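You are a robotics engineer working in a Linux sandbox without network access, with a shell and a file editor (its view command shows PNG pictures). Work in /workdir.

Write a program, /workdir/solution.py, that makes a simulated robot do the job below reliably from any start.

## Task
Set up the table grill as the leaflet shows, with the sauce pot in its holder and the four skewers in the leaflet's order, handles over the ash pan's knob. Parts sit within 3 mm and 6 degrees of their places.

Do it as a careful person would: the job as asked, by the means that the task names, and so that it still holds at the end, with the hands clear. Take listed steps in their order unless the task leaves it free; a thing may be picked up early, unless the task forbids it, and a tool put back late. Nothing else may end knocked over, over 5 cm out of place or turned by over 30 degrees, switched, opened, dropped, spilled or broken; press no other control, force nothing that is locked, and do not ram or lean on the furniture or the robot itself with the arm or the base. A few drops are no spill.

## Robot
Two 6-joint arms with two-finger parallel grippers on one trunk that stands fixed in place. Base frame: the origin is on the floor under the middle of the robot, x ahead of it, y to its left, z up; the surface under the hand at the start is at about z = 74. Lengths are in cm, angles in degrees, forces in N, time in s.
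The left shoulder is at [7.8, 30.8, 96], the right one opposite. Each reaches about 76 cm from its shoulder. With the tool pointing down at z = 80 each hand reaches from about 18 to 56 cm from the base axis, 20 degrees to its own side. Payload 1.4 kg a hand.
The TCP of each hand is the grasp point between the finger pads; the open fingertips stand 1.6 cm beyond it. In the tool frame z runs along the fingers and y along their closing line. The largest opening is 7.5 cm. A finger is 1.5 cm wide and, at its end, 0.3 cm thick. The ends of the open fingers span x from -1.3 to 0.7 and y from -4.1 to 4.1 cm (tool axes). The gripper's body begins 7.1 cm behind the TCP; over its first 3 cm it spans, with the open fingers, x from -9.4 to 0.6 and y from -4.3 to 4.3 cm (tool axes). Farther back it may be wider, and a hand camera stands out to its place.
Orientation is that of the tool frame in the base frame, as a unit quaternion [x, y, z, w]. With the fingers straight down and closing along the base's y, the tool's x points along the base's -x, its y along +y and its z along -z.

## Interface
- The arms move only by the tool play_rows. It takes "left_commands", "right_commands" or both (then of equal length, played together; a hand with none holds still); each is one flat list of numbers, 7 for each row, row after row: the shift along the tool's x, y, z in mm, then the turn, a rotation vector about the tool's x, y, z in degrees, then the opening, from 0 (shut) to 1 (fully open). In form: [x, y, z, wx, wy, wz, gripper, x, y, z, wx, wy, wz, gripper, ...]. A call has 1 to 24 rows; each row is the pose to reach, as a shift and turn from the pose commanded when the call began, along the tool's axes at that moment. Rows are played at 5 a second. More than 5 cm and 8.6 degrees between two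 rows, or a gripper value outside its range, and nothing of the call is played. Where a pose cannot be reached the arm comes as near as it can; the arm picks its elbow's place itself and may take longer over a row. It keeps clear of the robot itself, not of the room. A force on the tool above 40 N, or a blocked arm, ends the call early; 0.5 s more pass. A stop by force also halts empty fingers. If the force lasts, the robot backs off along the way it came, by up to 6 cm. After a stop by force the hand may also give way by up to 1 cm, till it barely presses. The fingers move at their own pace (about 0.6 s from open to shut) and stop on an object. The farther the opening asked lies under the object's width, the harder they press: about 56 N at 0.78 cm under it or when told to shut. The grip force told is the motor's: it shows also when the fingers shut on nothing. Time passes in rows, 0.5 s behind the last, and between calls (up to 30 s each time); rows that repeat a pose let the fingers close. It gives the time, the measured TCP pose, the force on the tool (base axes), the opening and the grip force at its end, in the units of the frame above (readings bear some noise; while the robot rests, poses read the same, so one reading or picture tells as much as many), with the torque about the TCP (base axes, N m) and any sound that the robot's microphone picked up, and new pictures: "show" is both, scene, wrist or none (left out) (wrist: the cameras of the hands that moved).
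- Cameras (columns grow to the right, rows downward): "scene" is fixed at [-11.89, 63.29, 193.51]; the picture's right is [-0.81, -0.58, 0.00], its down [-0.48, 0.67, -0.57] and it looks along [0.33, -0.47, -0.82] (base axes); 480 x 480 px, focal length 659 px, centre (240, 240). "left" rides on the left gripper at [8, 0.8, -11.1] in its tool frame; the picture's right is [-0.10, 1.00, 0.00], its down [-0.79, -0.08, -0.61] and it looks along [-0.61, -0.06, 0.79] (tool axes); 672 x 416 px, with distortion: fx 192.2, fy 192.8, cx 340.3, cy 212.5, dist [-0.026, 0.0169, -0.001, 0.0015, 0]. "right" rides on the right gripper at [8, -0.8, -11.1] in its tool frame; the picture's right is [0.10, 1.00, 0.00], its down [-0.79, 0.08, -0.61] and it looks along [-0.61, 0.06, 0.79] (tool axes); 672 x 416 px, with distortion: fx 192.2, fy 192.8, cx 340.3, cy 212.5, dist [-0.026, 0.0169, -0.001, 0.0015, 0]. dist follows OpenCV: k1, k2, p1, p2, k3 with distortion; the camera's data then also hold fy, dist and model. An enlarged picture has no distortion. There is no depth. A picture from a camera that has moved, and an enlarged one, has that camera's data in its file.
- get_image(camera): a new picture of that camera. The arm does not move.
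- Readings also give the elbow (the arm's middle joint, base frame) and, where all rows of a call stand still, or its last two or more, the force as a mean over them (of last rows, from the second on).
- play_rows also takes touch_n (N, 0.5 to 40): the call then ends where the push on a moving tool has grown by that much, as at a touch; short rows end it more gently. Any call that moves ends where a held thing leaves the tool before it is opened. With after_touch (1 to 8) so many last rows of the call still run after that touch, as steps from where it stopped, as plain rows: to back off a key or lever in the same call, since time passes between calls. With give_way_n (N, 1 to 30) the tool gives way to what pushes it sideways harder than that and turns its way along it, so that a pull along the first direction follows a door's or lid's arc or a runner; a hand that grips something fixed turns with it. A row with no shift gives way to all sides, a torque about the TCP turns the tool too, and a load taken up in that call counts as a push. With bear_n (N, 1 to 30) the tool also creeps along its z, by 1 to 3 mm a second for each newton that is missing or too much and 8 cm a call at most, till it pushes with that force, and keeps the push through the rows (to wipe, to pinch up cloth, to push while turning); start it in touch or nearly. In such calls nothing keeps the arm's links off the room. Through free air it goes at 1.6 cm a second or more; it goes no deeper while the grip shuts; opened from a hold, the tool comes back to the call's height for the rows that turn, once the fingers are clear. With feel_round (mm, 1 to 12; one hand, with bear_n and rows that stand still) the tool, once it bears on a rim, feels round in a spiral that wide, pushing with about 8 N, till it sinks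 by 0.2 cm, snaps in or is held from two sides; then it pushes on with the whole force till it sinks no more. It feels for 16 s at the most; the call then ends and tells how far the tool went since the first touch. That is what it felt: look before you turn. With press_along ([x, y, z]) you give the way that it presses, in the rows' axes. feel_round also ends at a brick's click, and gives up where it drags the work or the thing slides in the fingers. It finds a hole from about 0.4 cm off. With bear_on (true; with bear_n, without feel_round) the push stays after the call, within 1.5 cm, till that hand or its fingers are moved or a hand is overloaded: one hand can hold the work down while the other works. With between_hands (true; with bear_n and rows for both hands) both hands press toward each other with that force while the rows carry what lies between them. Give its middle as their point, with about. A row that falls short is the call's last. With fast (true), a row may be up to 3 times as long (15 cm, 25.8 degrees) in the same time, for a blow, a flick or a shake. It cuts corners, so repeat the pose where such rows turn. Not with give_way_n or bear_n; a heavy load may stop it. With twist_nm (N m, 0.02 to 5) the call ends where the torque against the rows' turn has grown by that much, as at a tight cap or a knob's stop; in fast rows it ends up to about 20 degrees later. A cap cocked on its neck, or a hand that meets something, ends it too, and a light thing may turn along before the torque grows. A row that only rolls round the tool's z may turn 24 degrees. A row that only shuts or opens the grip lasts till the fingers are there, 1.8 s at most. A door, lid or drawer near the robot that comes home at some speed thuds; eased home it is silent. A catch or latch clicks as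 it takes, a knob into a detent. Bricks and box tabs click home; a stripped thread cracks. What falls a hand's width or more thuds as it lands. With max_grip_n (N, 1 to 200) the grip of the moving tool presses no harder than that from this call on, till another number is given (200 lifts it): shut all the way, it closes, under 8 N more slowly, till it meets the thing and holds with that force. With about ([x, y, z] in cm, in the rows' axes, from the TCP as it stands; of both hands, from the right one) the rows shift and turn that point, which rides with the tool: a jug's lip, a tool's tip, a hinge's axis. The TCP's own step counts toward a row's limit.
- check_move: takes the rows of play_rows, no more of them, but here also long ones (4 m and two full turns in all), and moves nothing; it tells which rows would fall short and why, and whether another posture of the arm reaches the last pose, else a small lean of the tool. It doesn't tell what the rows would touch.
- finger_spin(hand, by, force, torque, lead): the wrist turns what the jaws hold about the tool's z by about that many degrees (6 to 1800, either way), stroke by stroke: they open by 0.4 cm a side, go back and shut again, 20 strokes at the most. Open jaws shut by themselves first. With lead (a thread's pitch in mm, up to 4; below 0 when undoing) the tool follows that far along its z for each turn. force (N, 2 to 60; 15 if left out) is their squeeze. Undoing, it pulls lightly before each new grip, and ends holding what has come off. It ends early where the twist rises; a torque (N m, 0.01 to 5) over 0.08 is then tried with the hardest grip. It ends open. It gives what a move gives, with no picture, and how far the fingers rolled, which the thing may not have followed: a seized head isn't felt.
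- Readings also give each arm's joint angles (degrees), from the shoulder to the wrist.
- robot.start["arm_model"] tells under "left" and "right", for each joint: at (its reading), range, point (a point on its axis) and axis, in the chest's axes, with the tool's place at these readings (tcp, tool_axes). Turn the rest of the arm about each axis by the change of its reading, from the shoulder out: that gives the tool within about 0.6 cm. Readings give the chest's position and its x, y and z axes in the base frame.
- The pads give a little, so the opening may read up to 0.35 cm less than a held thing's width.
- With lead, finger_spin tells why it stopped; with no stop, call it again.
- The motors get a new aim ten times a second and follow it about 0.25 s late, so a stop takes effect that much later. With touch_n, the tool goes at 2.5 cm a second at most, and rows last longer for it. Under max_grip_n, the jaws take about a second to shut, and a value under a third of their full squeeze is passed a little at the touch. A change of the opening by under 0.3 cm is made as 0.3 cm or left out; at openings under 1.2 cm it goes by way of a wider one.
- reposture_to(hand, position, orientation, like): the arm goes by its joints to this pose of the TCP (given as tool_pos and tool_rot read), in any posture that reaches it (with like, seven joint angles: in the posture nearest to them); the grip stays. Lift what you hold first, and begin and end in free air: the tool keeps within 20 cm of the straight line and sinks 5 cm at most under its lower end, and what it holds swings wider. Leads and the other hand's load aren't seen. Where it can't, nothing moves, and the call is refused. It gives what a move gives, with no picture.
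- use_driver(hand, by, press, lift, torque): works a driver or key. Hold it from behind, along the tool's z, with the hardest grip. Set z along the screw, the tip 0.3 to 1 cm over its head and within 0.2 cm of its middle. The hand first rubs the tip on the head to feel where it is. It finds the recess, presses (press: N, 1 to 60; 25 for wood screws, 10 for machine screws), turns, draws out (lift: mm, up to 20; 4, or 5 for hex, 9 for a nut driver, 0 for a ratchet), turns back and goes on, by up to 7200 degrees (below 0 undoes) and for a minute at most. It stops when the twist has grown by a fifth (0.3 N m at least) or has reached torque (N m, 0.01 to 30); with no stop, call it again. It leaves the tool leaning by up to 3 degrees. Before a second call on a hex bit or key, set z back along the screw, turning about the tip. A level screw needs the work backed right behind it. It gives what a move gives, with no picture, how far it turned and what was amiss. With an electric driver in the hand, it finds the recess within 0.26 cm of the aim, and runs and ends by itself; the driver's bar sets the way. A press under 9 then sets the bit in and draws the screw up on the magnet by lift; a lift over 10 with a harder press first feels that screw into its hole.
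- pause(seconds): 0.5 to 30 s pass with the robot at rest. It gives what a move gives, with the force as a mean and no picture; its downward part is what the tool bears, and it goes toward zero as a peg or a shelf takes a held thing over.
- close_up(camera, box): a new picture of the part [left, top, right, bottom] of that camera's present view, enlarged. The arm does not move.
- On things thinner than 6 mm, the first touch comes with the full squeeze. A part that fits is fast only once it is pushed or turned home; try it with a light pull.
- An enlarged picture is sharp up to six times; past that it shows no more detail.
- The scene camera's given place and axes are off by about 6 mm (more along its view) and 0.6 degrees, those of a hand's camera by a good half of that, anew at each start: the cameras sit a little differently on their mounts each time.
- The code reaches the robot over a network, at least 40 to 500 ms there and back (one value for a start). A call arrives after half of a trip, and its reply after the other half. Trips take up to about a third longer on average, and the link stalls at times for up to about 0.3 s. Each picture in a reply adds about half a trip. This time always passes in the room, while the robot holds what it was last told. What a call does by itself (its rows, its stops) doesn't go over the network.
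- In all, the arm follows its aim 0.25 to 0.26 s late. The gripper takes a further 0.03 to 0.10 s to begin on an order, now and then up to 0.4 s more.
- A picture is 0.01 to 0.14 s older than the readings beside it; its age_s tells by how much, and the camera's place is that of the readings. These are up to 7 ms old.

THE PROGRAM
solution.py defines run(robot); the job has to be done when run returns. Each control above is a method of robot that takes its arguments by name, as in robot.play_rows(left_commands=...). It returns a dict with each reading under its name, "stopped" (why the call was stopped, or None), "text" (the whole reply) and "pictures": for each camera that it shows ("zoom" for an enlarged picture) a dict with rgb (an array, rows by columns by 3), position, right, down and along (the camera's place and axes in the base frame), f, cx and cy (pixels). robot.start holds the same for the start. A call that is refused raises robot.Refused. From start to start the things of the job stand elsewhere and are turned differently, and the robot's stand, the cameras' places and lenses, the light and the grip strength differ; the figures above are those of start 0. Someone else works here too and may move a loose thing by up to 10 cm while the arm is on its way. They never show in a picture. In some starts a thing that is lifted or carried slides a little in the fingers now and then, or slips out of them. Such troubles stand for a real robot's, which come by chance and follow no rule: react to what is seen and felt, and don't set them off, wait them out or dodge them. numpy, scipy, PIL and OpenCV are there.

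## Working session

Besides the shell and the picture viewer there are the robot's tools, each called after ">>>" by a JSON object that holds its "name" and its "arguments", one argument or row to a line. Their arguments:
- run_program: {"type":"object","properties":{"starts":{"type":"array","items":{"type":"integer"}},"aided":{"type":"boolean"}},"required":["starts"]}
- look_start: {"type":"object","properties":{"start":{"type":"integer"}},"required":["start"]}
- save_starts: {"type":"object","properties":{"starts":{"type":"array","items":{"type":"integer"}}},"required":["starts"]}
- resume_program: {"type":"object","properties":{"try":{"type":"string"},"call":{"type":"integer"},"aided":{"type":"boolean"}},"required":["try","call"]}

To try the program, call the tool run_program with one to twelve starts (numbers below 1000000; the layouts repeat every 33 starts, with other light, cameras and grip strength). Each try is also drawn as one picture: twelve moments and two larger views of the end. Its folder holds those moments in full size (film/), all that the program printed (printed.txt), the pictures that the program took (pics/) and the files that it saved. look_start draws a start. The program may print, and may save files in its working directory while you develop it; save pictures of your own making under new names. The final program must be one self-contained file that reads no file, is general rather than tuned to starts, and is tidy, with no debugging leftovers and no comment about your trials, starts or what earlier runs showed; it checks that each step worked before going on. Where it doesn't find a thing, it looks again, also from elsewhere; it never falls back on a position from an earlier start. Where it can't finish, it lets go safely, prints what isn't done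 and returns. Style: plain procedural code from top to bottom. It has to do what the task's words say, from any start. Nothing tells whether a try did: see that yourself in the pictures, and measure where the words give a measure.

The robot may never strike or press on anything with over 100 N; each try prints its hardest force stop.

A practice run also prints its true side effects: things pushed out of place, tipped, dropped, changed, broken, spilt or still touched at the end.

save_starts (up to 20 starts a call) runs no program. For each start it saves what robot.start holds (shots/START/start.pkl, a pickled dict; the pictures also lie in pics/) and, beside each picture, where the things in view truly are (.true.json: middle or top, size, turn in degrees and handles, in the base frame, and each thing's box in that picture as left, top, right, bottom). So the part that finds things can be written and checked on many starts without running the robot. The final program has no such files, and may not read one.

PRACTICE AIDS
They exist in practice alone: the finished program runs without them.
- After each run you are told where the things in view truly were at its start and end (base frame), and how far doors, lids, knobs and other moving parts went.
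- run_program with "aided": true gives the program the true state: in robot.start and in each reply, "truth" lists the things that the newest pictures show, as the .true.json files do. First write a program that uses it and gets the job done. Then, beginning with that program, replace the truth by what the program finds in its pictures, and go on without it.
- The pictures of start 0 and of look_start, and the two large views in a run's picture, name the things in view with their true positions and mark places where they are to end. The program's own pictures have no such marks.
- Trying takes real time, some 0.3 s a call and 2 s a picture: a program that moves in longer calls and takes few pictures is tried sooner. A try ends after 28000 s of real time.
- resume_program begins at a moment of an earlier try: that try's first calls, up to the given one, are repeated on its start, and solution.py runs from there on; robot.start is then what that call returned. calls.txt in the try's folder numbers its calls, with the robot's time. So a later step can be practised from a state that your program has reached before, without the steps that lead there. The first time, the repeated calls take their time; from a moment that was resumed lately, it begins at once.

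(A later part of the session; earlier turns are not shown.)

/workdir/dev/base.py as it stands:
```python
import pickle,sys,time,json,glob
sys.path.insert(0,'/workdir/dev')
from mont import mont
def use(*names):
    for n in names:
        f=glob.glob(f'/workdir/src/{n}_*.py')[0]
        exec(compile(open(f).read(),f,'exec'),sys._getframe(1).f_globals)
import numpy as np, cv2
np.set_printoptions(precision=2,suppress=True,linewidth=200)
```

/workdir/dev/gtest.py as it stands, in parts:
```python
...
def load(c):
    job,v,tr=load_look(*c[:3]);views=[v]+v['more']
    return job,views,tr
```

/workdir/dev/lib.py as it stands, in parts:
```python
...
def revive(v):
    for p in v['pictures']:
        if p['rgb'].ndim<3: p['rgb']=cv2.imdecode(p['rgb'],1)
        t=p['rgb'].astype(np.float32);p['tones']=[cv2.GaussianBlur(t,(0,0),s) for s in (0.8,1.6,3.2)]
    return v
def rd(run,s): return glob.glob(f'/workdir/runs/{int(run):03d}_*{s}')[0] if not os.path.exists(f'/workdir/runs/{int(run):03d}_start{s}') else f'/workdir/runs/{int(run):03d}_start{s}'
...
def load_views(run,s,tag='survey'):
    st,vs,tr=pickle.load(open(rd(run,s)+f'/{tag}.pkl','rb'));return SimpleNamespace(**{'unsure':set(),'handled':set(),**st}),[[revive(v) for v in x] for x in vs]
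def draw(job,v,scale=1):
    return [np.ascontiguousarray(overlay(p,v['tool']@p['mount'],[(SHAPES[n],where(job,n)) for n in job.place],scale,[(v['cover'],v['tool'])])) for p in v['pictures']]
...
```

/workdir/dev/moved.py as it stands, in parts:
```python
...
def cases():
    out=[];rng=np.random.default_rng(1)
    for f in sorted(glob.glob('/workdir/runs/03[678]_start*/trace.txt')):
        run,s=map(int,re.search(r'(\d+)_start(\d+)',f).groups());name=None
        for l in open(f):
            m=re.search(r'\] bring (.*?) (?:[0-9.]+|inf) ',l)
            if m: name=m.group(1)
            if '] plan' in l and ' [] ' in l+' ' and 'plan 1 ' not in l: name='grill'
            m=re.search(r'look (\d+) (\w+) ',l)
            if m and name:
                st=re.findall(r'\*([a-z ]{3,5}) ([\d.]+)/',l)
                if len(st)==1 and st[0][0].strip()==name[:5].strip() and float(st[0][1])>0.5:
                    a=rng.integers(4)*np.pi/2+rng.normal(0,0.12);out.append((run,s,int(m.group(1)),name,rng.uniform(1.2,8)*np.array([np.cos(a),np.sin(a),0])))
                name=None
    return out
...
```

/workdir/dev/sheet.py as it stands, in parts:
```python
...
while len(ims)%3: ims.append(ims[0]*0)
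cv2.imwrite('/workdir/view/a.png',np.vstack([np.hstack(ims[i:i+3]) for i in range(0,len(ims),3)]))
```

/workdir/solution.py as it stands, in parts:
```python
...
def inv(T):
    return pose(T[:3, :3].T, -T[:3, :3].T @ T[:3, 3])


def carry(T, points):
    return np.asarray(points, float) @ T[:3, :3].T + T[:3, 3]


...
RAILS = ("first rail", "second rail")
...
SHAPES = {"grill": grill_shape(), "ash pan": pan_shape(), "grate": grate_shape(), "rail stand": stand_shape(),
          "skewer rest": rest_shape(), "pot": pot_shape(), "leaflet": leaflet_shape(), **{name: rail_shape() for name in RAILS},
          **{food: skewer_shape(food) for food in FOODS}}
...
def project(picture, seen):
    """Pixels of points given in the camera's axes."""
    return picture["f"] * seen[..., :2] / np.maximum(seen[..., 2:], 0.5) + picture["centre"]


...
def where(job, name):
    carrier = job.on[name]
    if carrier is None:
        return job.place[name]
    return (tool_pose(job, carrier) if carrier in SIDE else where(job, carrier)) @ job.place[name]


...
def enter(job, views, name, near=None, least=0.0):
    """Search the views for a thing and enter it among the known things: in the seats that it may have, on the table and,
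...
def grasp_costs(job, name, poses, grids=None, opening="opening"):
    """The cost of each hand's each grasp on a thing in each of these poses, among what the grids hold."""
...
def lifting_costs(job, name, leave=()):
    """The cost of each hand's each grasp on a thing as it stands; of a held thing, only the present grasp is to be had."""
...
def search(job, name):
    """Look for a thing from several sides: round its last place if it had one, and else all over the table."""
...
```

>>> {"name": "run_program", "arguments": {
  "starts": [336,337,338,339,340,341,342,343,344,345],
  "aided": true
}}

```text
start 336: the program ran to its end; ended at 1213 s after 505 calls; force stops 0; side effects: tg rail0 on the floor; picture: runs/045_start336/film.png
truly, at the start (base frame, cm): table grill middle [47.8, -9.2, 78.6], turned 2.0 degrees; ash pan middle [34.6, 7.9, 75.4], turned -90.0 degrees; fire grate middle [61.6, 14.5, 75.6], turned 54.0 degrees; notched rail middle [41.9, 39.7, 77.4], turned 2.0 degrees; notched rail middle [42.1, 35.3, 77.4], turned 2.0 degrees; sausage skewer middle [36.3, -49.1, 77.3], turned -80.0 degrees; maize skewer middle [34.6, -39.6, 77.3], turned -80.0 degrees; pepper skewer middle [37.1, -53.8, 77.3], turned -80.0 degrees; cheese skewer middle [35.4, -44.4, 77.3], turned -80.0 degrees; sauce pot middle [38.7, -28.8, 76.2], turned -17.0 degrees; rail stand middle [42.0, 37.5, 75.0], turned -88.0 degrees; skewer rest middle [39.3, -46.1, 76.3], turned -80.0 degrees; leaflet middle [70.5, -41.0, 87.3], turned -84.0 degrees
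truly, at the end (base frame, cm): table grill middle [45.7, -7.3, 78.6], turned -57.0 degrees; ash pan middle [42.2, -5.9, 76.8], turned -57.0 degrees; fire grate middle [44.1, -4.6, 80.2], turned 123.0 degrees; notched rail middle [39.8, -7.4, 84.0], turned -57.0 degrees; sausage skewer middle [36.3, -49.1, 77.3], turned -80.0 degrees; maize skewer middle [34.6, -39.6, 77.3], turned -80.0 degrees; pepper skewer middle [37.1, -53.8, 77.3], turned -80.0 degrees; cheese skewer middle [35.4, -44.4, 77.3], turned -80.0 degrees; sauce pot middle [38.7, -28.8, 76.2], turned -17.0 degrees; skewer rest middle [39.3, -46.1, 76.3], turned -80.0 degrees; rail stand middle [41.5, 37.3, 75.0], turned -88.0 degrees; leaflet middle [70.5, -41.0, 87.3], turned -84.0 degrees
Setback: the ash pan is not seen where it was
Setback: dropped first rail
Setback: dropped second rail
Setback: the second rail is not seen where it was
Setback: the second rail lies where it cannot be grasped
Setback: the second rail is not seen where it was
Setback: the second rail is not seen where it was
Setback: the second rail is not seen where it was
Setback: the second rail is not seen where it was
Setback: the second rail is not seen where it was
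Setback: the second rail is not seen where it was
Setback: the second rail is not seen where it was
Not in place: second rail, pot, sausage, maize, pepper, cheese

start 337: the program ran to its end; ended at 1131 s after 484 calls; force stops 0; side effects: none; picture: runs/045_start337/film.png
truly, at the start (base frame, cm): table grill middle [56.6, -8.4, 78.6], turned 83.0 degrees; ash pan middle [43.1, 18.3, 75.4], turned -90.0 degrees; fire grate middle [61.3, 21.2, 75.6], turned -106.0 degrees; notched rail middle [52.6, 43.4, 77.4], turned 0.0 degrees; notched rail middle [52.6, 39.0, 77.4], turned 0.0 degrees; sausage skewer middle [45.1, -43.3, 77.3], turned -87.0 degrees; maize skewer middle [44.5, -33.7, 77.3], turned -87.0 degrees; pepper skewer middle [45.4, -48.1, 77.3], turned -87.0 degrees; cheese skewer middle [44.8, -38.5, 77.3], turned -87.0 degrees; sauce pot middle [34.9, -7.8, 76.2], turned 171.0 degrees; rail stand middle [52.6, 41.2, 75.0], turned -90.0 degrees; skewer rest middle [48.4, -40.7, 76.3], turned -87.0 degrees
truly, at the end (base frame, cm): table grill middle [45.3, -10.5, 78.6], turned -80.0 degrees; ash pan middle [42.6, -7.7, 76.8], turned -80.0 degrees; fire grate middle [44.8, -7.4, 80.2], turned -80.0 degrees; notched rail middle [39.8, -8.4, 84.0], turned -80.0 degrees; notched rail middle [49.7, -6.6, 84.0], turned -80.0 degrees; sausage skewer middle [45.1, -43.3, 77.3], turned -87.0 degrees; maize skewer middle [44.5, -33.7, 77.3], turned -87.0 degrees; pepper skewer middle [45.4, -48.1, 77.3], turned -87.0 degrees; cheese skewer middle [44.8, -38.5, 77.3], turned -87.0 degrees; sauce pot middle [37.7, -25.5, 76.2], turned 110.0 degrees; skewer rest middle [48.4, -40.7, 76.3], turned -87.0 degrees; rail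 stand middle [51.9, 40.9, 75.0], turned -90.0 degrees
Setback: dropped first rail
Setback: dropped second rail
Not in place: pot, sausage, maize, pepper, cheese

start 338: the program ran to its end; ended at 1028 s after 419 calls; force stops 0; side effects: none; picture: runs/045_start338/film.png
truly, at the start (base frame, cm): table grill middle [42.5, -9.1, 78.6], turned 175.0 degrees; ash pan middle [33.9, 11.8, 75.4], turned -177.0 degrees; fire grate middle [57.6, 15.4, 75.6], turned -157.0 degrees; notched rail middle [50.5, 36.4, 77.4], turned 10.0 degrees; notched rail middle [51.3, 32.1, 77.4], turned 10.0 degrees; sausage skewer middle [45.3, -47.1, 77.3], turned -102.0 degrees; maize skewer middle [47.3, -37.7, 77.3], turned -102.0 degrees; pepper skewer middle [44.3, -51.8, 77.3], turned -102.0 degrees; cheese skewer middle [46.3, -42.4, 77.3], turned -102.0 degrees; sauce pot middle [38.6, -28.0, 76.2], turned 153.0 degrees; rail stand middle [50.9, 34.3, 75.0], turned -80.0 degrees; skewer rest middle [49.2, -45.5, 76.3], turned -102.0 degrees
truly, at the end (base frame, cm): table grill middle [46.7, -11.7, 78.6], turned -64.0 degrees; ash pan middle [43.5, -10.0, 76.8], turned -64.0 degrees; fire grate middle [45.4, -9.0, 80.2], turned 116.0 degrees; notched rail middle [49.8, 33.1, 76.4], turned 9.0 degrees; notched rail middle [40.9, -11.1, 84.0], turned -64.0 degrees; sausage skewer middle [45.3, -47.1, 77.3], turned -102.0 degrees; maize skewer middle [47.3, -37.7, 77.3], turned -102.0 degrees; pepper skewer middle [44.3, -51.8, 77.3], turned -102.0 degrees; cheese skewer middle [46.3, -42.4, 77.3], turned -102.0 degrees; sauce pot middle [38.6, -28.0, 76.2], turned 153.0 degrees; rail stand middle [49.6, 34.1, 75.0], turned -80.0 degrees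; skewer rest middle [49.2, -45.5, 76.3], turned -102.0 degrees
Setback: the ash pan is not seen where it was
Setback: dropped first rail
Setback: the first rail is not seen where it was
Setback: dropped second rail
Setback: the second rail lies where it cannot be grasped
Setback: the second rail lies where it cannot be grasped
Setback: the second rail lies where it cannot be grasped
Setback: the second rail lies where it cannot be grasped
Setback: the second rail lies where it cannot be grasped
Setback: the second rail lies where it cannot be grasped
Setback: the second rail lies where it cannot be grasped
Setback: the second rail lies where it cannot be grasped
Not in place: second rail, pot, sausage, maize, pepper, cheese

start 339: the program ran to its end; ended at 1138 s after 484 calls; force stops 0; side effects: none; picture: runs/045_start339/film.png
truly, at the start (base frame, cm): table grill middle [51.0, -17.9, 78.6], turned -19.0 degrees; ash pan middle [39.5, 9.4, 75.4], turned 98.0 degrees; fire grate middle [63.4, 5.4, 75.6], turned 5.0 degrees; notched rail middle [57.1, 30.3, 77.4], turned -6.0 degrees; notched rail middle [56.6, 25.9, 77.4], turned -6.0 degrees; sausage skewer middle [52.0, -46.0, 77.3], turned -118.0 degrees; maize skewer middle [56.5, -37.5, 77.3], turned -118.0 degrees; pepper skewer middle [49.8, -50.2, 77.3], turned -118.0 degrees; cheese skewer middle [54.3, -41.7, 77.3], turned -118.0 degrees; sauce pot middle [38.7, -33.5, 76.2], turned 99.0 degrees; rail stand middle [56.9, 28.1, 75.0], turned -96.0 degrees; skewer rest middle [56.2, -45.4, 76.3], turned -118.0 degrees
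truly, at the end (base frame, cm): table grill middle [45.8, -12.1, 78.6], turned -61.0 degrees; ash pan middle [42.3, -10.4, 76.8], turned -61.0 degrees; fire grate middle [44.4, -9.4, 80.2], turned -60.0 degrees; notched rail middle [48.7, -7.1, 84.0], turned -61.0 degrees; notched rail middle [39.9, -11.9, 84.0], turned 119.0 degrees; sausage skewer middle [52.0, -46.0, 77.3], turned -118.0 degrees; maize skewer middle [56.5, -37.5, 77.3], turned -118.0 degrees; pepper skewer middle [49.8, -50.2, 77.3], turned -118.0 degrees; cheese skewer middle [54.3, -41.7, 77.3], turned -118.0 degrees; sauce pot middle [38.7, -33.5, 76.2], turned 99.0 degrees; skewer rest middle [56.2, -45.4, 76.3], turned -118.0 degrees; rail stand middle [55.1, 29.2, 75.0], turned -96.0 degrees
Setback: the ash pan is not seen where it was
Setback: dropped first rail
Setback: dropped second rail
Setback: the second rail lies where it cannot be grasped
Setback: the second rail lies where it cannot be grasped
Setback: the second rail is not seen where it was
Not in place: pot, sausage, maize, pepper, cheese

start 340: the program ran to its end; ended at 1579 s after 649 calls; force stops 0; side effects: none; picture: runs/045_start340/film.png
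truly, at the start (base frame, cm): table grill middle [52.8, -23.9, 78.6], turned -83.0 degrees; ash pan middle [43.0, 8.3, 75.4], turned -102.0 degrees; fire grate middle [67.5, 2.8, 75.6], turned -178.0 degrees; notched rail middle [55.7, 28.3, 77.4], turned 2.0 degrees; notched rail middle [55.9, 23.9, 77.4], turned 2.0 degrees; sausage skewer middle [38.4, -58.8, 77.3], turned -89.0 degrees; maize skewer middle [38.3, -49.2, 77.3], turned -89.0 degrees; pepper skewer middle [38.4, -63.6, 77.3], turned -89.0 degrees; cheese skewer middle [38.3, -54.0, 77.3], turned -89.0 degrees; sauce pot middle [38.8, -19.9, 76.2], turned -158.0 degrees; rail stand middle [55.8, 26.1, 75.0], turned -88.0 degrees; skewer rest middle [41.8, -56.4, 76.3], turned -89.0 degrees
truly, at the end (base frame, cm): table grill middle [49.5, -20.5, 78.6], turned -62.0 degrees; ash pan middle [46.2, -19.0, 76.8], turned -62.0 degrees; fire grate middle [47.9, -17.8, 80.2], turned 118.0 degrees; notched rail middle [43.5, -20.2, 84.0], turned -62.0 degrees; notched rail middle [56.3, 23.8, 75.4], turned -10.0 degrees; sausage skewer middle [38.4, -58.8, 77.3], turned -89.0 degrees; maize skewer middle [38.3, -49.2, 77.3], turned -89.0 degrees; pepper skewer middle [38.4, -63.6, 77.3], turned -89.0 degrees; cheese skewer middle [38.3, -54.0, 77.3], turned -89.0 degrees; sauce pot middle [43.2, -38.5, 76.2], turned 2.0 degrees; skewer rest middle [41.8, -56.4, 76.3], turned -89.0 degrees; rail stand middle [54.5, 29.5, 75.0], turned -102.0 degrees
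Setback: dropped first rail
Setback: the fingers do not get round the first rail
Setback: the first rail lies where it cannot be grasped
Setback: the left arm was stopped: stopped in row 8 (left hand): the arm was blocked (hand on something outside); the commanded pose is now the measured one
Setback: the fingers do not get round the first rail
Setback: the fingers did not get the first rail
Setback: the fingers did not get the first rail
Setback: the second rail is not seen where it was
Setback: the second rail is not seen where it was
Setback: the second rail is not seen where it was
Setback: the second rail is not seen where it was
Setback: the second rail is not seen where it was
Not in place: second rail, pot, sausage, maize, pepper, cheese

start 341: the program ran to its end; ended at 1492 s after 581 calls; force stops 0; side effects: none; picture: runs/045_start341/film.png
truly, at the start (base frame, cm): table grill middle [56.9, -20.0, 78.6], turned -1.0 degrees; ash pan middle [50.8, 7.5, 75.4], turned 89.0 degrees; fire grate middle [74.5, 6.6, 75.6], turned 40.0 degrees; notched rail middle [54.3, 29.3, 77.4], turned 0.0 degrees; notched rail middle [54.3, 24.9, 77.4], turned 0.0 degrees; sausage skewer middle [47.9, -58.6, 77.3], turned -124.0 degrees; maize skewer middle [53.3, -50.7, 77.3], turned -124.0 degrees; pepper skewer middle [45.2, -62.6, 77.3], turned -124.0 degrees; cheese skewer middle [50.6, -54.7, 77.3], turned -124.0 degrees; sauce pot middle [46.2, -7.2, 76.2], turned 2.0 degrees; rail stand middle [54.3, 27.1, 75.0], turned -90.0 degrees
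truly, at the end (base frame, cm): table grill middle [50.8, -19.9, 78.6], turned -64.0 degrees; ash pan middle [47.6, -18.2, 76.8], turned -64.0 degrees; fire grate middle [49.6, -17.2, 80.2], turned -64.0 degrees; notched rail middle [56.4, 31.0, 77.4], turned 3.0 degrees; notched rail middle [55.4, 26.9, 76.4], turned 5.0 degrees; sausage skewer middle [47.9, -58.6, 77.3], turned -124.0 degrees; maize skewer middle [53.3, -50.7, 77.3], turned -124.0 degrees; pepper skewer middle [45.2, -62.6, 77.3], turned -124.0 degrees; cheese skewer middle [50.6, -54.7, 77.3], turned -124.0 degrees; sauce pot middle [47.2, -35.2, 76.2], turned -79.0 degrees; skewer rest middle [52.1, -58.6, 76.3], turned -124.0 degrees; rail stand middle [56.5, 28.5, 75.0], turned -87.0 degrees
Setback: the pot is not seen where it was
Setback: the grate has slipped out of the fingers
Setback: the grate is not seen where it was
Setback: the grate is not seen where it was
Setback: the left arm does not reach far enough
Setback: dropped first rail
Setback: the fingers do not get round the first rail
Setback: the first rail lies where it cannot be grasped
Setback: the first rail lies where it cannot be grasped
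Setback: the fingers do not get round the first rail
Setback: the fingers do not get round the first rail
Setback: the first rail lies where it cannot be grasped
Not in place: first rail, second rail, pot, sausage, maize, pepper, cheese

start 342: the program ran to its end; ended at 1308 s after 496 calls; force stops 0; side effects: none; picture: runs/045_start342/film.png
truly, at the start (base frame, cm): table grill middle [43.7, -5.0, 78.6], turned 168.0 degrees; ash pan middle [37.9, 27.3, 75.4], turned -8.0 degrees; fire grate middle [60.9, 15.9, 75.6], turned -6.0 degrees; notched rail middle [44.4, 45.2, 77.4], turned 6.0 degrees; notched rail middle [44.8, 40.8, 77.4], turned 6.0 degrees; sausage skewer middle [45.7, -33.8, 77.3], turned -94.0 degrees; maize skewer middle [40.8, -44.7, 75.4], turned 83.0 degrees; pepper skewer middle [45.4, -38.6, 77.3], turned -94.0 degrees; cheese skewer middle [46.1, -29.1, 77.3], turned -94.0 degrees; sauce pot middle [43.2, 9.5, 76.2], turned 85.0 degrees; rail stand middle [44.6, 43.0, 75.0], turned -84.0 degrees; skewer rest middle [49.3, -31.7, 76.3], turned -94.0 degrees
truly, at the end (base frame, cm): table grill middle [48.4, -3.1, 78.6], turned -70.0 degrees; ash pan middle [45.3, -0.7, 76.8], turned -70.0 degrees; fire grate middle [47.4, -0.2, 80.2], turned -70.0 degrees; notched rail middle [44.2, 45.2, 77.4], turned 6.0 degrees; notched rail middle [44.9, 35.9, 74.4], turned 7.0 degrees; sausage skewer middle [45.7, -33.8, 77.3], turned -94.0 degrees; maize skewer middle [32.1, -33.0, 75.4], turned 10.0 degrees; pepper skewer middle [45.4, -38.6, 77.3], turned -94.0 degrees; cheese skewer middle [46.1, -29.1, 77.3], turned -94.0 degrees; sauce pot middle [32.6, 14.8, 76.2], turned -55.0 degrees; rail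 stand middle [44.4, 43.0, 75.0], turned -84.0 degrees; skewer rest middle [49.3, -31.7, 76.3], turned -94.0 degrees
Setback: dropped first rail
Setback: the first rail lies where it cannot be grasped
Setback: the first rail lies where it cannot be grasped
Setback: the fingers do not get round the first rail
Setback: the first rail lies where it cannot be grasped
Setback: the first rail lies where it cannot be grasped
Setback: the first rail lies where it cannot be grasped
Setback: the fingers do not get round the first rail
Setback: the first rail lies where it cannot be grasped
Setback: the first rail lies where it cannot be grasped
Setback: the first rail lies where it cannot be grasped
Setback: the fingers do not get round the first rail
Not in place: first rail, second rail, pot, sausage, maize, pepper, cheese

start 343: the program ran to its end; ended at 1088 s after 399 calls; force stops 0; side effects: none; picture: runs/045_start343/film.png
truly, at the start (base frame, cm): table grill middle [48.4, -7.5, 78.6], turned 16.0 degrees; ash pan middle [40.6, 14.8, 75.4], turned -98.0 degrees; fire grate middle [60.0, 16.8, 75.6], turned -94.0 degrees; notched rail middle [56.7, 37.6, 77.4], turned -10.0 degrees; notched rail middle [55.9, 33.2, 77.4], turned -10.0 degrees; sausage skewer middle [47.8, -48.5, 77.3], turned -81.0 degrees; maize skewer middle [56.9, -30.2, 75.4], turned -113.0 degrees; pepper skewer middle [48.5, -53.3, 77.3], turned -81.0 degrees; cheese skewer middle [47.1, -43.8, 77.3], turned -81.0 degrees; sauce pot middle [38.7, -28.3, 76.2], turned 178.0 degrees; rail stand middle [56.3, 35.4, 75.0], turned -100.0 degrees
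truly, at the end (base frame, cm): table grill middle [47.6, -3.2, 78.6], turned -66.0 degrees; ash pan middle [44.3, -1.1, 76.8], turned -66.0 degrees; fire grate middle [46.3, -0.5, 80.2], turned -66.0 degrees; notched rail middle [51.9, 31.9, 76.3], turned -17.0 degrees; notched rail middle [41.8, -2.5, 84.0], turned -66.0 degrees; sausage skewer middle [47.8, -48.5, 77.3], turned -81.0 degrees; maize skewer middle [56.9, -30.2, 75.4], turned -113.0 degrees; pepper skewer middle [48.5, -53.3, 77.3], turned -81.0 degrees; cheese skewer middle [47.1, -43.8, 77.3], turned -81.0 degrees; sauce pot middle [38.7, -28.3, 76.2], turned 178.0 degrees; skewer rest middle [50.8, -45.7, 76.3], turned -81.0 degrees; rail stand middle [55.7, 35.5, 75.0], turned -101.0 degrees
Setback: dropped first rail
Setback: dropped second rail
Setback: the second rail lies where it cannot be grasped
Setback: the second rail lies where it cannot be grasped
Setback: the second rail lies where it cannot be grasped
Setback: the second rail lies where it cannot be grasped
Setback: the second rail lies where it cannot be grasped
Setback: the second rail lies where it cannot be grasped
Setback: the second rail lies where it cannot be grasped
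Setback: the second rail lies where it cannot be grasped
Setback: the second rail lies where it cannot be grasped
Setback: the second rail lies where it cannot be grasped
Not in place: second rail, pot, sausage, maize, pepper, cheese

start 344: the program ran to its end; ended at 1252 s after 553 calls; force stops 0; side effects: none; picture: runs/045_start344/film.png
truly, at the start (base frame, cm): table grill middle [57.9, -12.0, 78.6], turned 89.0 degrees; ash pan middle [51.3, 19.7, 75.4], turned -74.0 degrees; fire grate middle [76.7, 15.3, 75.6], turned 87.0 degrees; notched rail middle [53.5, 38.0, 77.4], turned -4.0 degrees; notched rail middle [53.2, 33.6, 77.4], turned -4.0 degrees; sausage skewer middle [43.2, -45.6, 77.3], turned -80.0 degrees; maize skewer middle [41.6, -36.1, 77.3], turned -80.0 degrees; pepper skewer middle [44.1, -50.3, 77.3], turned -80.0 degrees; cheese skewer middle [42.4, -40.9, 77.3], turned -80.0 degrees; sauce pot middle [45.4, -17.7, 76.2], turned -29.0 degrees; rail stand middle [53.4, 35.8, 75.0], turned -94.0 degrees; skewer rest middle [46.2, -42.6, 76.3], turned -80.0 degrees
truly, at the end (base frame, cm): table grill middle [45.5, -10.8, 78.6], turned -90.0 degrees; ash pan middle [43.3, -7.6, 76.8], turned -90.0 degrees; fire grate middle [45.5, -7.7, 80.2], turned 90.0 degrees; notched rail middle [40.5, -7.7, 84.0], turned -90.0 degrees; notched rail middle [50.4, -7.6, 84.0], turned -90.0 degrees; sausage skewer middle [43.2, -45.6, 77.3], turned -80.0 degrees; maize skewer middle [41.6, -36.1, 77.3], turned -80.0 degrees; pepper skewer middle [44.1, -50.3, 77.3], turned -80.0 degrees; cheese skewer middle [42.4, -40.9, 77.3], turned -80.0 degrees; sauce pot middle [57.6, -34.3, 76.2], turned -50.0 degrees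; skewer rest middle [46.2, -42.6, 76.3], turned -80.0 degrees; rail stand middle [52.1, 35.7, 75.0], turned -94.0 degrees
Setback: dropped first rail
Setback: the first rail is not seen where it was
Setback: the first rail is not seen where it was
Setback: dropped second rail
Not in place: pot, sausage, maize, pepper, cheese

start 345: the program ran to its end; ended at 1262 s after 541 calls; force stops 0; side effects: none; picture: runs/045_start345/film.png
truly, at the start (base frame, cm): table grill middle [40.0, -8.0, 78.6], turned -90.0 degrees; ash pan middle [32.2, 21.5, 75.4], turned -82.0 degrees; fire grate middle [56.7, 26.6, 75.6], turned 180.0 degrees; notched rail middle [42.5, 41.6, 77.4], turned 0.0 degrees; notched rail middle [42.5, 37.2, 77.4], turned 0.0 degrees; sausage skewer middle [35.9, -45.1, 77.3], turned -116.0 degrees; maize skewer middle [51.7, -9.8, 75.4], turned -10.0 degrees; pepper skewer middle [33.8, -49.4, 77.3], turned -116.0 degrees; cheese skewer middle [38.0, -40.8, 77.3], turned -116.0 degrees; sauce pot middle [26.6, -2.0, 76.2], turned 32.0 degrees; rail stand middle [42.5, 39.4, 75.0], turned -90.0 degrees; skewer rest middle [40.0, -44.5, 76.3], turned -116.0 degrees; leaflet middle [69.2, -28.9, 87.3], turned -85.0 degrees
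truly, at the end (base frame, cm): table grill middle [45.4, -10.7, 78.6], turned -68.0 degrees; ash pan middle [42.2, -8.6, 76.8], turned -68.0 degrees; fire grate middle [44.2, -7.8, 80.2], turned 112.0 degrees; notched rail middle [42.1, 41.3, 78.2], turned 3.0 degrees; notched rail middle [39.6, -9.7, 84.0], turned -68.0 degrees; sausage skewer middle [35.9, -45.1, 77.3], turned -116.0 degrees; maize skewer middle [53.2, -35.3, 75.4], turned -11.0 degrees; pepper skewer middle [33.8, -49.4, 77.3], turned -116.0 degrees; cheese skewer middle [38.0, -40.8, 77.3], turned -116.0 degrees; sauce pot middle [33.2, 8.0, 76.2], turned -27.0 degrees; skewer rest middle [40.0, -44.5, 76.3], turned -116.0 degrees; rail stand middle [41.9, 39.2, 75.0], turned -90.0 degrees
Setback: the grate has slipped out of the fingers
Setback: dropped first rail
Setback: dropped second rail
Setback: the second rail is not seen where it was
Setback: the second rail is not seen where it was
Setback: the second rail is not seen where it was
Setback: the second rail is not seen where it was
Setback: the second rail is not seen where it was
Setback: the second rail is not seen where it was
Setback: the second rail is not seen where it was
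Setback: the second rail is not seen where it was
Setback: the second rail is not seen where it was
Not in place: second rail, pot, sausage, maize, pepper, cheese
```

```bash
cd /workdir && cp dev/final_v2.py solution.py && cat > /tmp/v.py <<'EOF'
from lib import *
import re
ims=[]
for s,name in ((336,RAILS[1]),(338,RAILS[1]),(340,RAILS[0]),(341,RAILS[0]),(342,RAILS[0]),(343,RAILS[1]),(345,RAILS[1])):
    L=open(rd(45,s)+'/trace.txt').read();c=int(re.search(r'\[(\d+) [^\n]*TROUBLE dropped '+name,L).group(1))
    n=min(int(f.split('search')[-1][:-4]) for f in glob.glob(rd(45,s)+'/search*.pkl') if int(f.split('search')[-1][:-4])>c)
    st,vs,tr=pickle.load(open(rd(45,s)+f'/search{n}.pkl','rb'));job,vs=load_views(45,s,f'search{n}');v=vs[0][0]
    ok=enter(job,[v],name,where(job,name));T=where(job,name)
    print(s,n,ok,job.on[name],carry(T,SHAPES[name]['middle']).round(1),'tilt %.0f'%np.degrees(np.arccos(T[2,2])),[(t['centre'],t['tilt'],t['yaw']) for t in tr if 'rail' in t['name'] and t['centre'][2]<83])
    L=lifting_costs(job,name);print('   lifting',np.argwhere(np.isfinite(L)).tolist(),'reach only',np.argwhere(np.isfinite(grasp_costs(job,name,T[None])[...,0])).tolist())
    D=draw(job,v);p=v['pictures'][0];px=project(p,carry(inv(v['tool']@p['mount'])@where(job,'rail stand'),np.zeros(3)))
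    im=D[0] if len(D)==1 else np.hstack(D[1:])
    im=cv2.resize(im,(800,248));cv2.putText(im,str(s),(5,20),0,0.7,(255,255,0),2);ims.append(im)
ims.append(0*ims[0])
cv2.imwrite('/workdir/view/a.png',np.vstack([np.hstack(ims[i:i+2]) for i in range(0,8,2)]))
EOF
dev/py /tmp/v.py
```

```text
336 369 False None [41.6 38.  77. ] tilt 0 [([42.1, 67.2, 0.4], 90, 13.0), ([41.5, 37.3, 75.0], 0, -88.0)]
   lifting [[0, 0], [0, 1], [0, 2], [0, 3], [0, 4], [0, 5], [0, 11], [0, 12], [0, 13], [0, 14], [0, 15], [0, 16], [0, 23], [0, 24], [0, 25], [0, 26], [0, 27]] reach only [[0, 0], [0, 1], [0, 2], [0, 3], [0, 4], [0, 5], [0, 11], [0, 12], [0, 13], [0, 14], [0, 15], [0, 16], [0, 23], [0, 24], [0, 25], [0, 26], [0, 27]]
338 382 True None [50.3 33.5 76.9] tilt 91 [([49.8, 33.1, 76.4], 90, 9.0), ([49.6, 34.1, 75.0], 0, -80.0)]
   lifting [[0, 34], [0, 35], [0, 36], [0, 47], [0, 48]] reach only [[0, 34], [0, 35], [0, 36], [0, 47], [0, 48]]
340 308 True None [54.8 25.7 77.1] tilt 108 [([55.1, 28.9, 77.4], 10, 1.0), ([54.1, 25.3, 76.4], 90, 2.0), ([55.1, 26.4, 75.0], 0, -89.0)]
   lifting [[0, 49], [0, 50], [0, 51]] reach only [[0, 39], [0, 49], [0, 50], [0, 51]]
341 516 True None [52.7 26.8 76.5] tilt 99 [([54.1, 29.9, 77.4], 10, 0.0), ([52.8, 25.9, 76.4], 90, 2.0), ([54.0, 27.4, 75.0], 0, -90.0)]
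   lifting [[0, 38], [0, 39]] reach only [[0, 38], [0, 39], [0, 49], [0, 50], [0, 51]]
342 408 True None [45.3 35.4 74.6] tilt 83 [([44.2, 45.2, 77.4], 0, 6.0), ([44.9, 35.9, 74.4], 90, 7.0), ([44.4, 43.0, 75.0], 0, -84.0)]
   lifting [] reach only [[0, 37], [0, 38], [0, 39], [0, 49], [0, 50], [0, 51]]
343 353 True None [51.7 31.6 76.3] tilt 83 [([51.9, 31.9, 76.3], 90, -17.0), ([55.7, 35.5, 75.0], 0, -101.0)]
   lifting [[0, 38], [0, 39], [0, 49], [0, 50], [0, 51]] reach only [[0, 38], [0, 39], [0, 49], [0, 50], [0, 51]]
345 394 True rail stand [42.7 40.7 77.5] tilt 8 [([42.1, 41.3, 78.2], 10, 3.0), ([41.9, 39.2, 75.0], 0, -90.0)]
   lifting [[0, 7], [0, 8], [0, 9], [0, 10], [0, 17], [0, 18], [0, 19], [0, 20], [0, 21], [0, 22], [0, 28], [0, 29], [0, 30], [0, 31], [0, 32], [0, 33]] reach only [[0, 7], [0, 8], [0, 9], [0, 10], [0, 17], [0, 18], [0, 19], [0, 20], [0, 21], [0, 22], [0, 28], [0, 29], [0, 30], [0, 31], [0, 32], [0, 33]]
```

View /workdir/view/a.png

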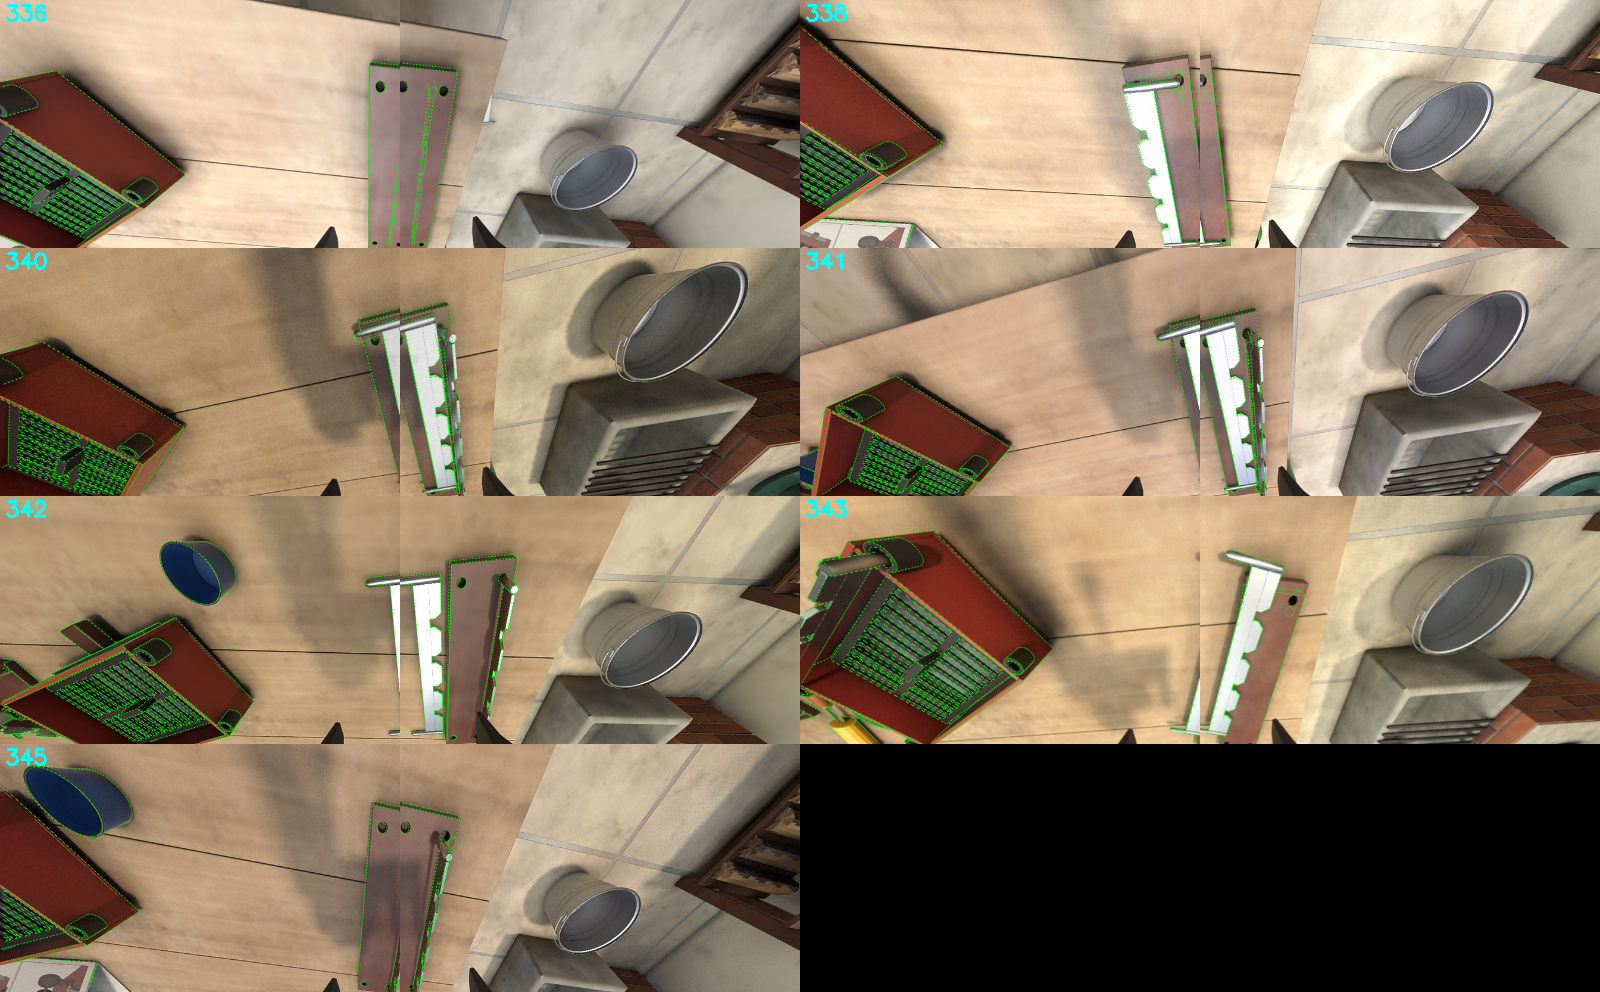

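```bash
cd /workdir && ls -la solution.py dev/final_v2.py src/ && cmp solution.py dev/final_v2.py; wc -l src/* solution.py dev/final_v2.py; ls runs | tail -15; cat /tmp/v.py | head -60
```

```text
-rw-r--r-- 1 agent agent 124417 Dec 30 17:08 dev/final_v2.py
-rw-r--r-- 1 agent agent 124417 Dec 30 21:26 solution.py

src/:
total 152
drwxr-xr-x  2 agent agent  4096 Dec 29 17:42 .
drwxr-xr-x 10 agent agent  4096 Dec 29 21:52 ..
-rw-r--r--  1 agent agent  2034 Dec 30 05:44 a_geo.py
-rw-r--r--  1 agent agent  3911 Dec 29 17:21 b_shape.py
-rw-r--r--  1 agent agent  6766 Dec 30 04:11 c_things.py
-rw-r--r--  1 agent agent 11466 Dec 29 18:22 d_fit.py
-rw-r--r--  1 agent agent  4052 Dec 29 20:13 e_arm.py
-rw-r--r--  1 agent agent 23008 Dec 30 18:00 f_see.py
-rw-r--r--  1 agent agent 21438 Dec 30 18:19 g_plan.py
-rw-r--r--  1 agent agent  8371 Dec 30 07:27 h_move.py
-rw-r--r--  1 agent agent 20476 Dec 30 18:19 i_look.py
-rw-r--r--  1 agent agent 24223 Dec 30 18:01 j_work.py
-rw-r--r--  1 agent agent  7907 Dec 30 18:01 z_run.py
    80 src/a_geo.py
    80 src/b_shape.py
   126 src/c_things.py
   214 src/d_fit.py
    92 src/e_arm.py
   389 src/f_see.py
   372 src/g_plan.py
   169 src/h_move.py
   363 src/i_look.py
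   468 src/j_work.py
   173 src/z_run.py
  2393 solution.py
  2393 dev/final_v2.py
  7312 total
043_start332
043_start333
043_start334
043_start335
044_start314
045_start336
045_start337
045_start338
045_start339
045_start340
045_start341
045_start342
045_start343
045_start344
045_start345
from lib import *
import re
ims=[]
for s,name in ((336,RAILS[1]),(338,RAILS[1]),(340,RAILS[0]),(341,RAILS[0]),(342,RAILS[0]),(343,RAILS[1]),(345,RAILS[1])):
    L=open(rd(45,s)+'/trace.txt').read();c=int(re.search(r'\[(\d+) [^\n]*TROUBLE dropped '+name,L).group(1))
    n=min(int(f.split('search')[-1][:-4]) for f in glob.glob(rd(45,s)+'/search*.pkl') if int(f.split('search')[-1][:-4])>c)
    st,vs,tr=pickle.load(open(rd(45,s)+f'/search{n}.pkl','rb'));job,vs=load_views(45,s,f'search{n}');v=vs[0][0]
    ok=enter(job,[v],name,where(job,name));T=where(job,name)
    print(s,n,ok,job.on[name],carry(T,SHAPES[name]['middle']).round(1),'tilt %.0f'%np.degrees(np.arccos(T[2,2])),[(t['centre'],t['tilt'],t['yaw']) for t in tr if 'rail' in t['name'] and t['centre'][2]<83])
    L=lifting_costs(job,name);print('   lifting',np.argwhere(np.isfinite(L)).tolist(),'reach only',np.argwhere(np.isfinite(grasp_costs(job,name,T[None])[...,0])).tolist())
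    D=draw(job,v);p=v['pictures'][0];px=project(p,carry(inv(v['tool']@p['mount'])@where(job,'rail stand'),np.zeros(3)))
    im=D[0] if len(D)==1 else np.hstack(D[1:])
    im=cv2.resize(im,(800,248));cv2.putText(im,str(s),(5,20),0,0.7,(255,255,0),2);ims.append(im)
ims.append(0*ims[0])
cv2.imwrite('/workdir/view/a.png',np.vstack([np.hstack(ims[i:i+2]) for i in range(0,8,2)]))
```

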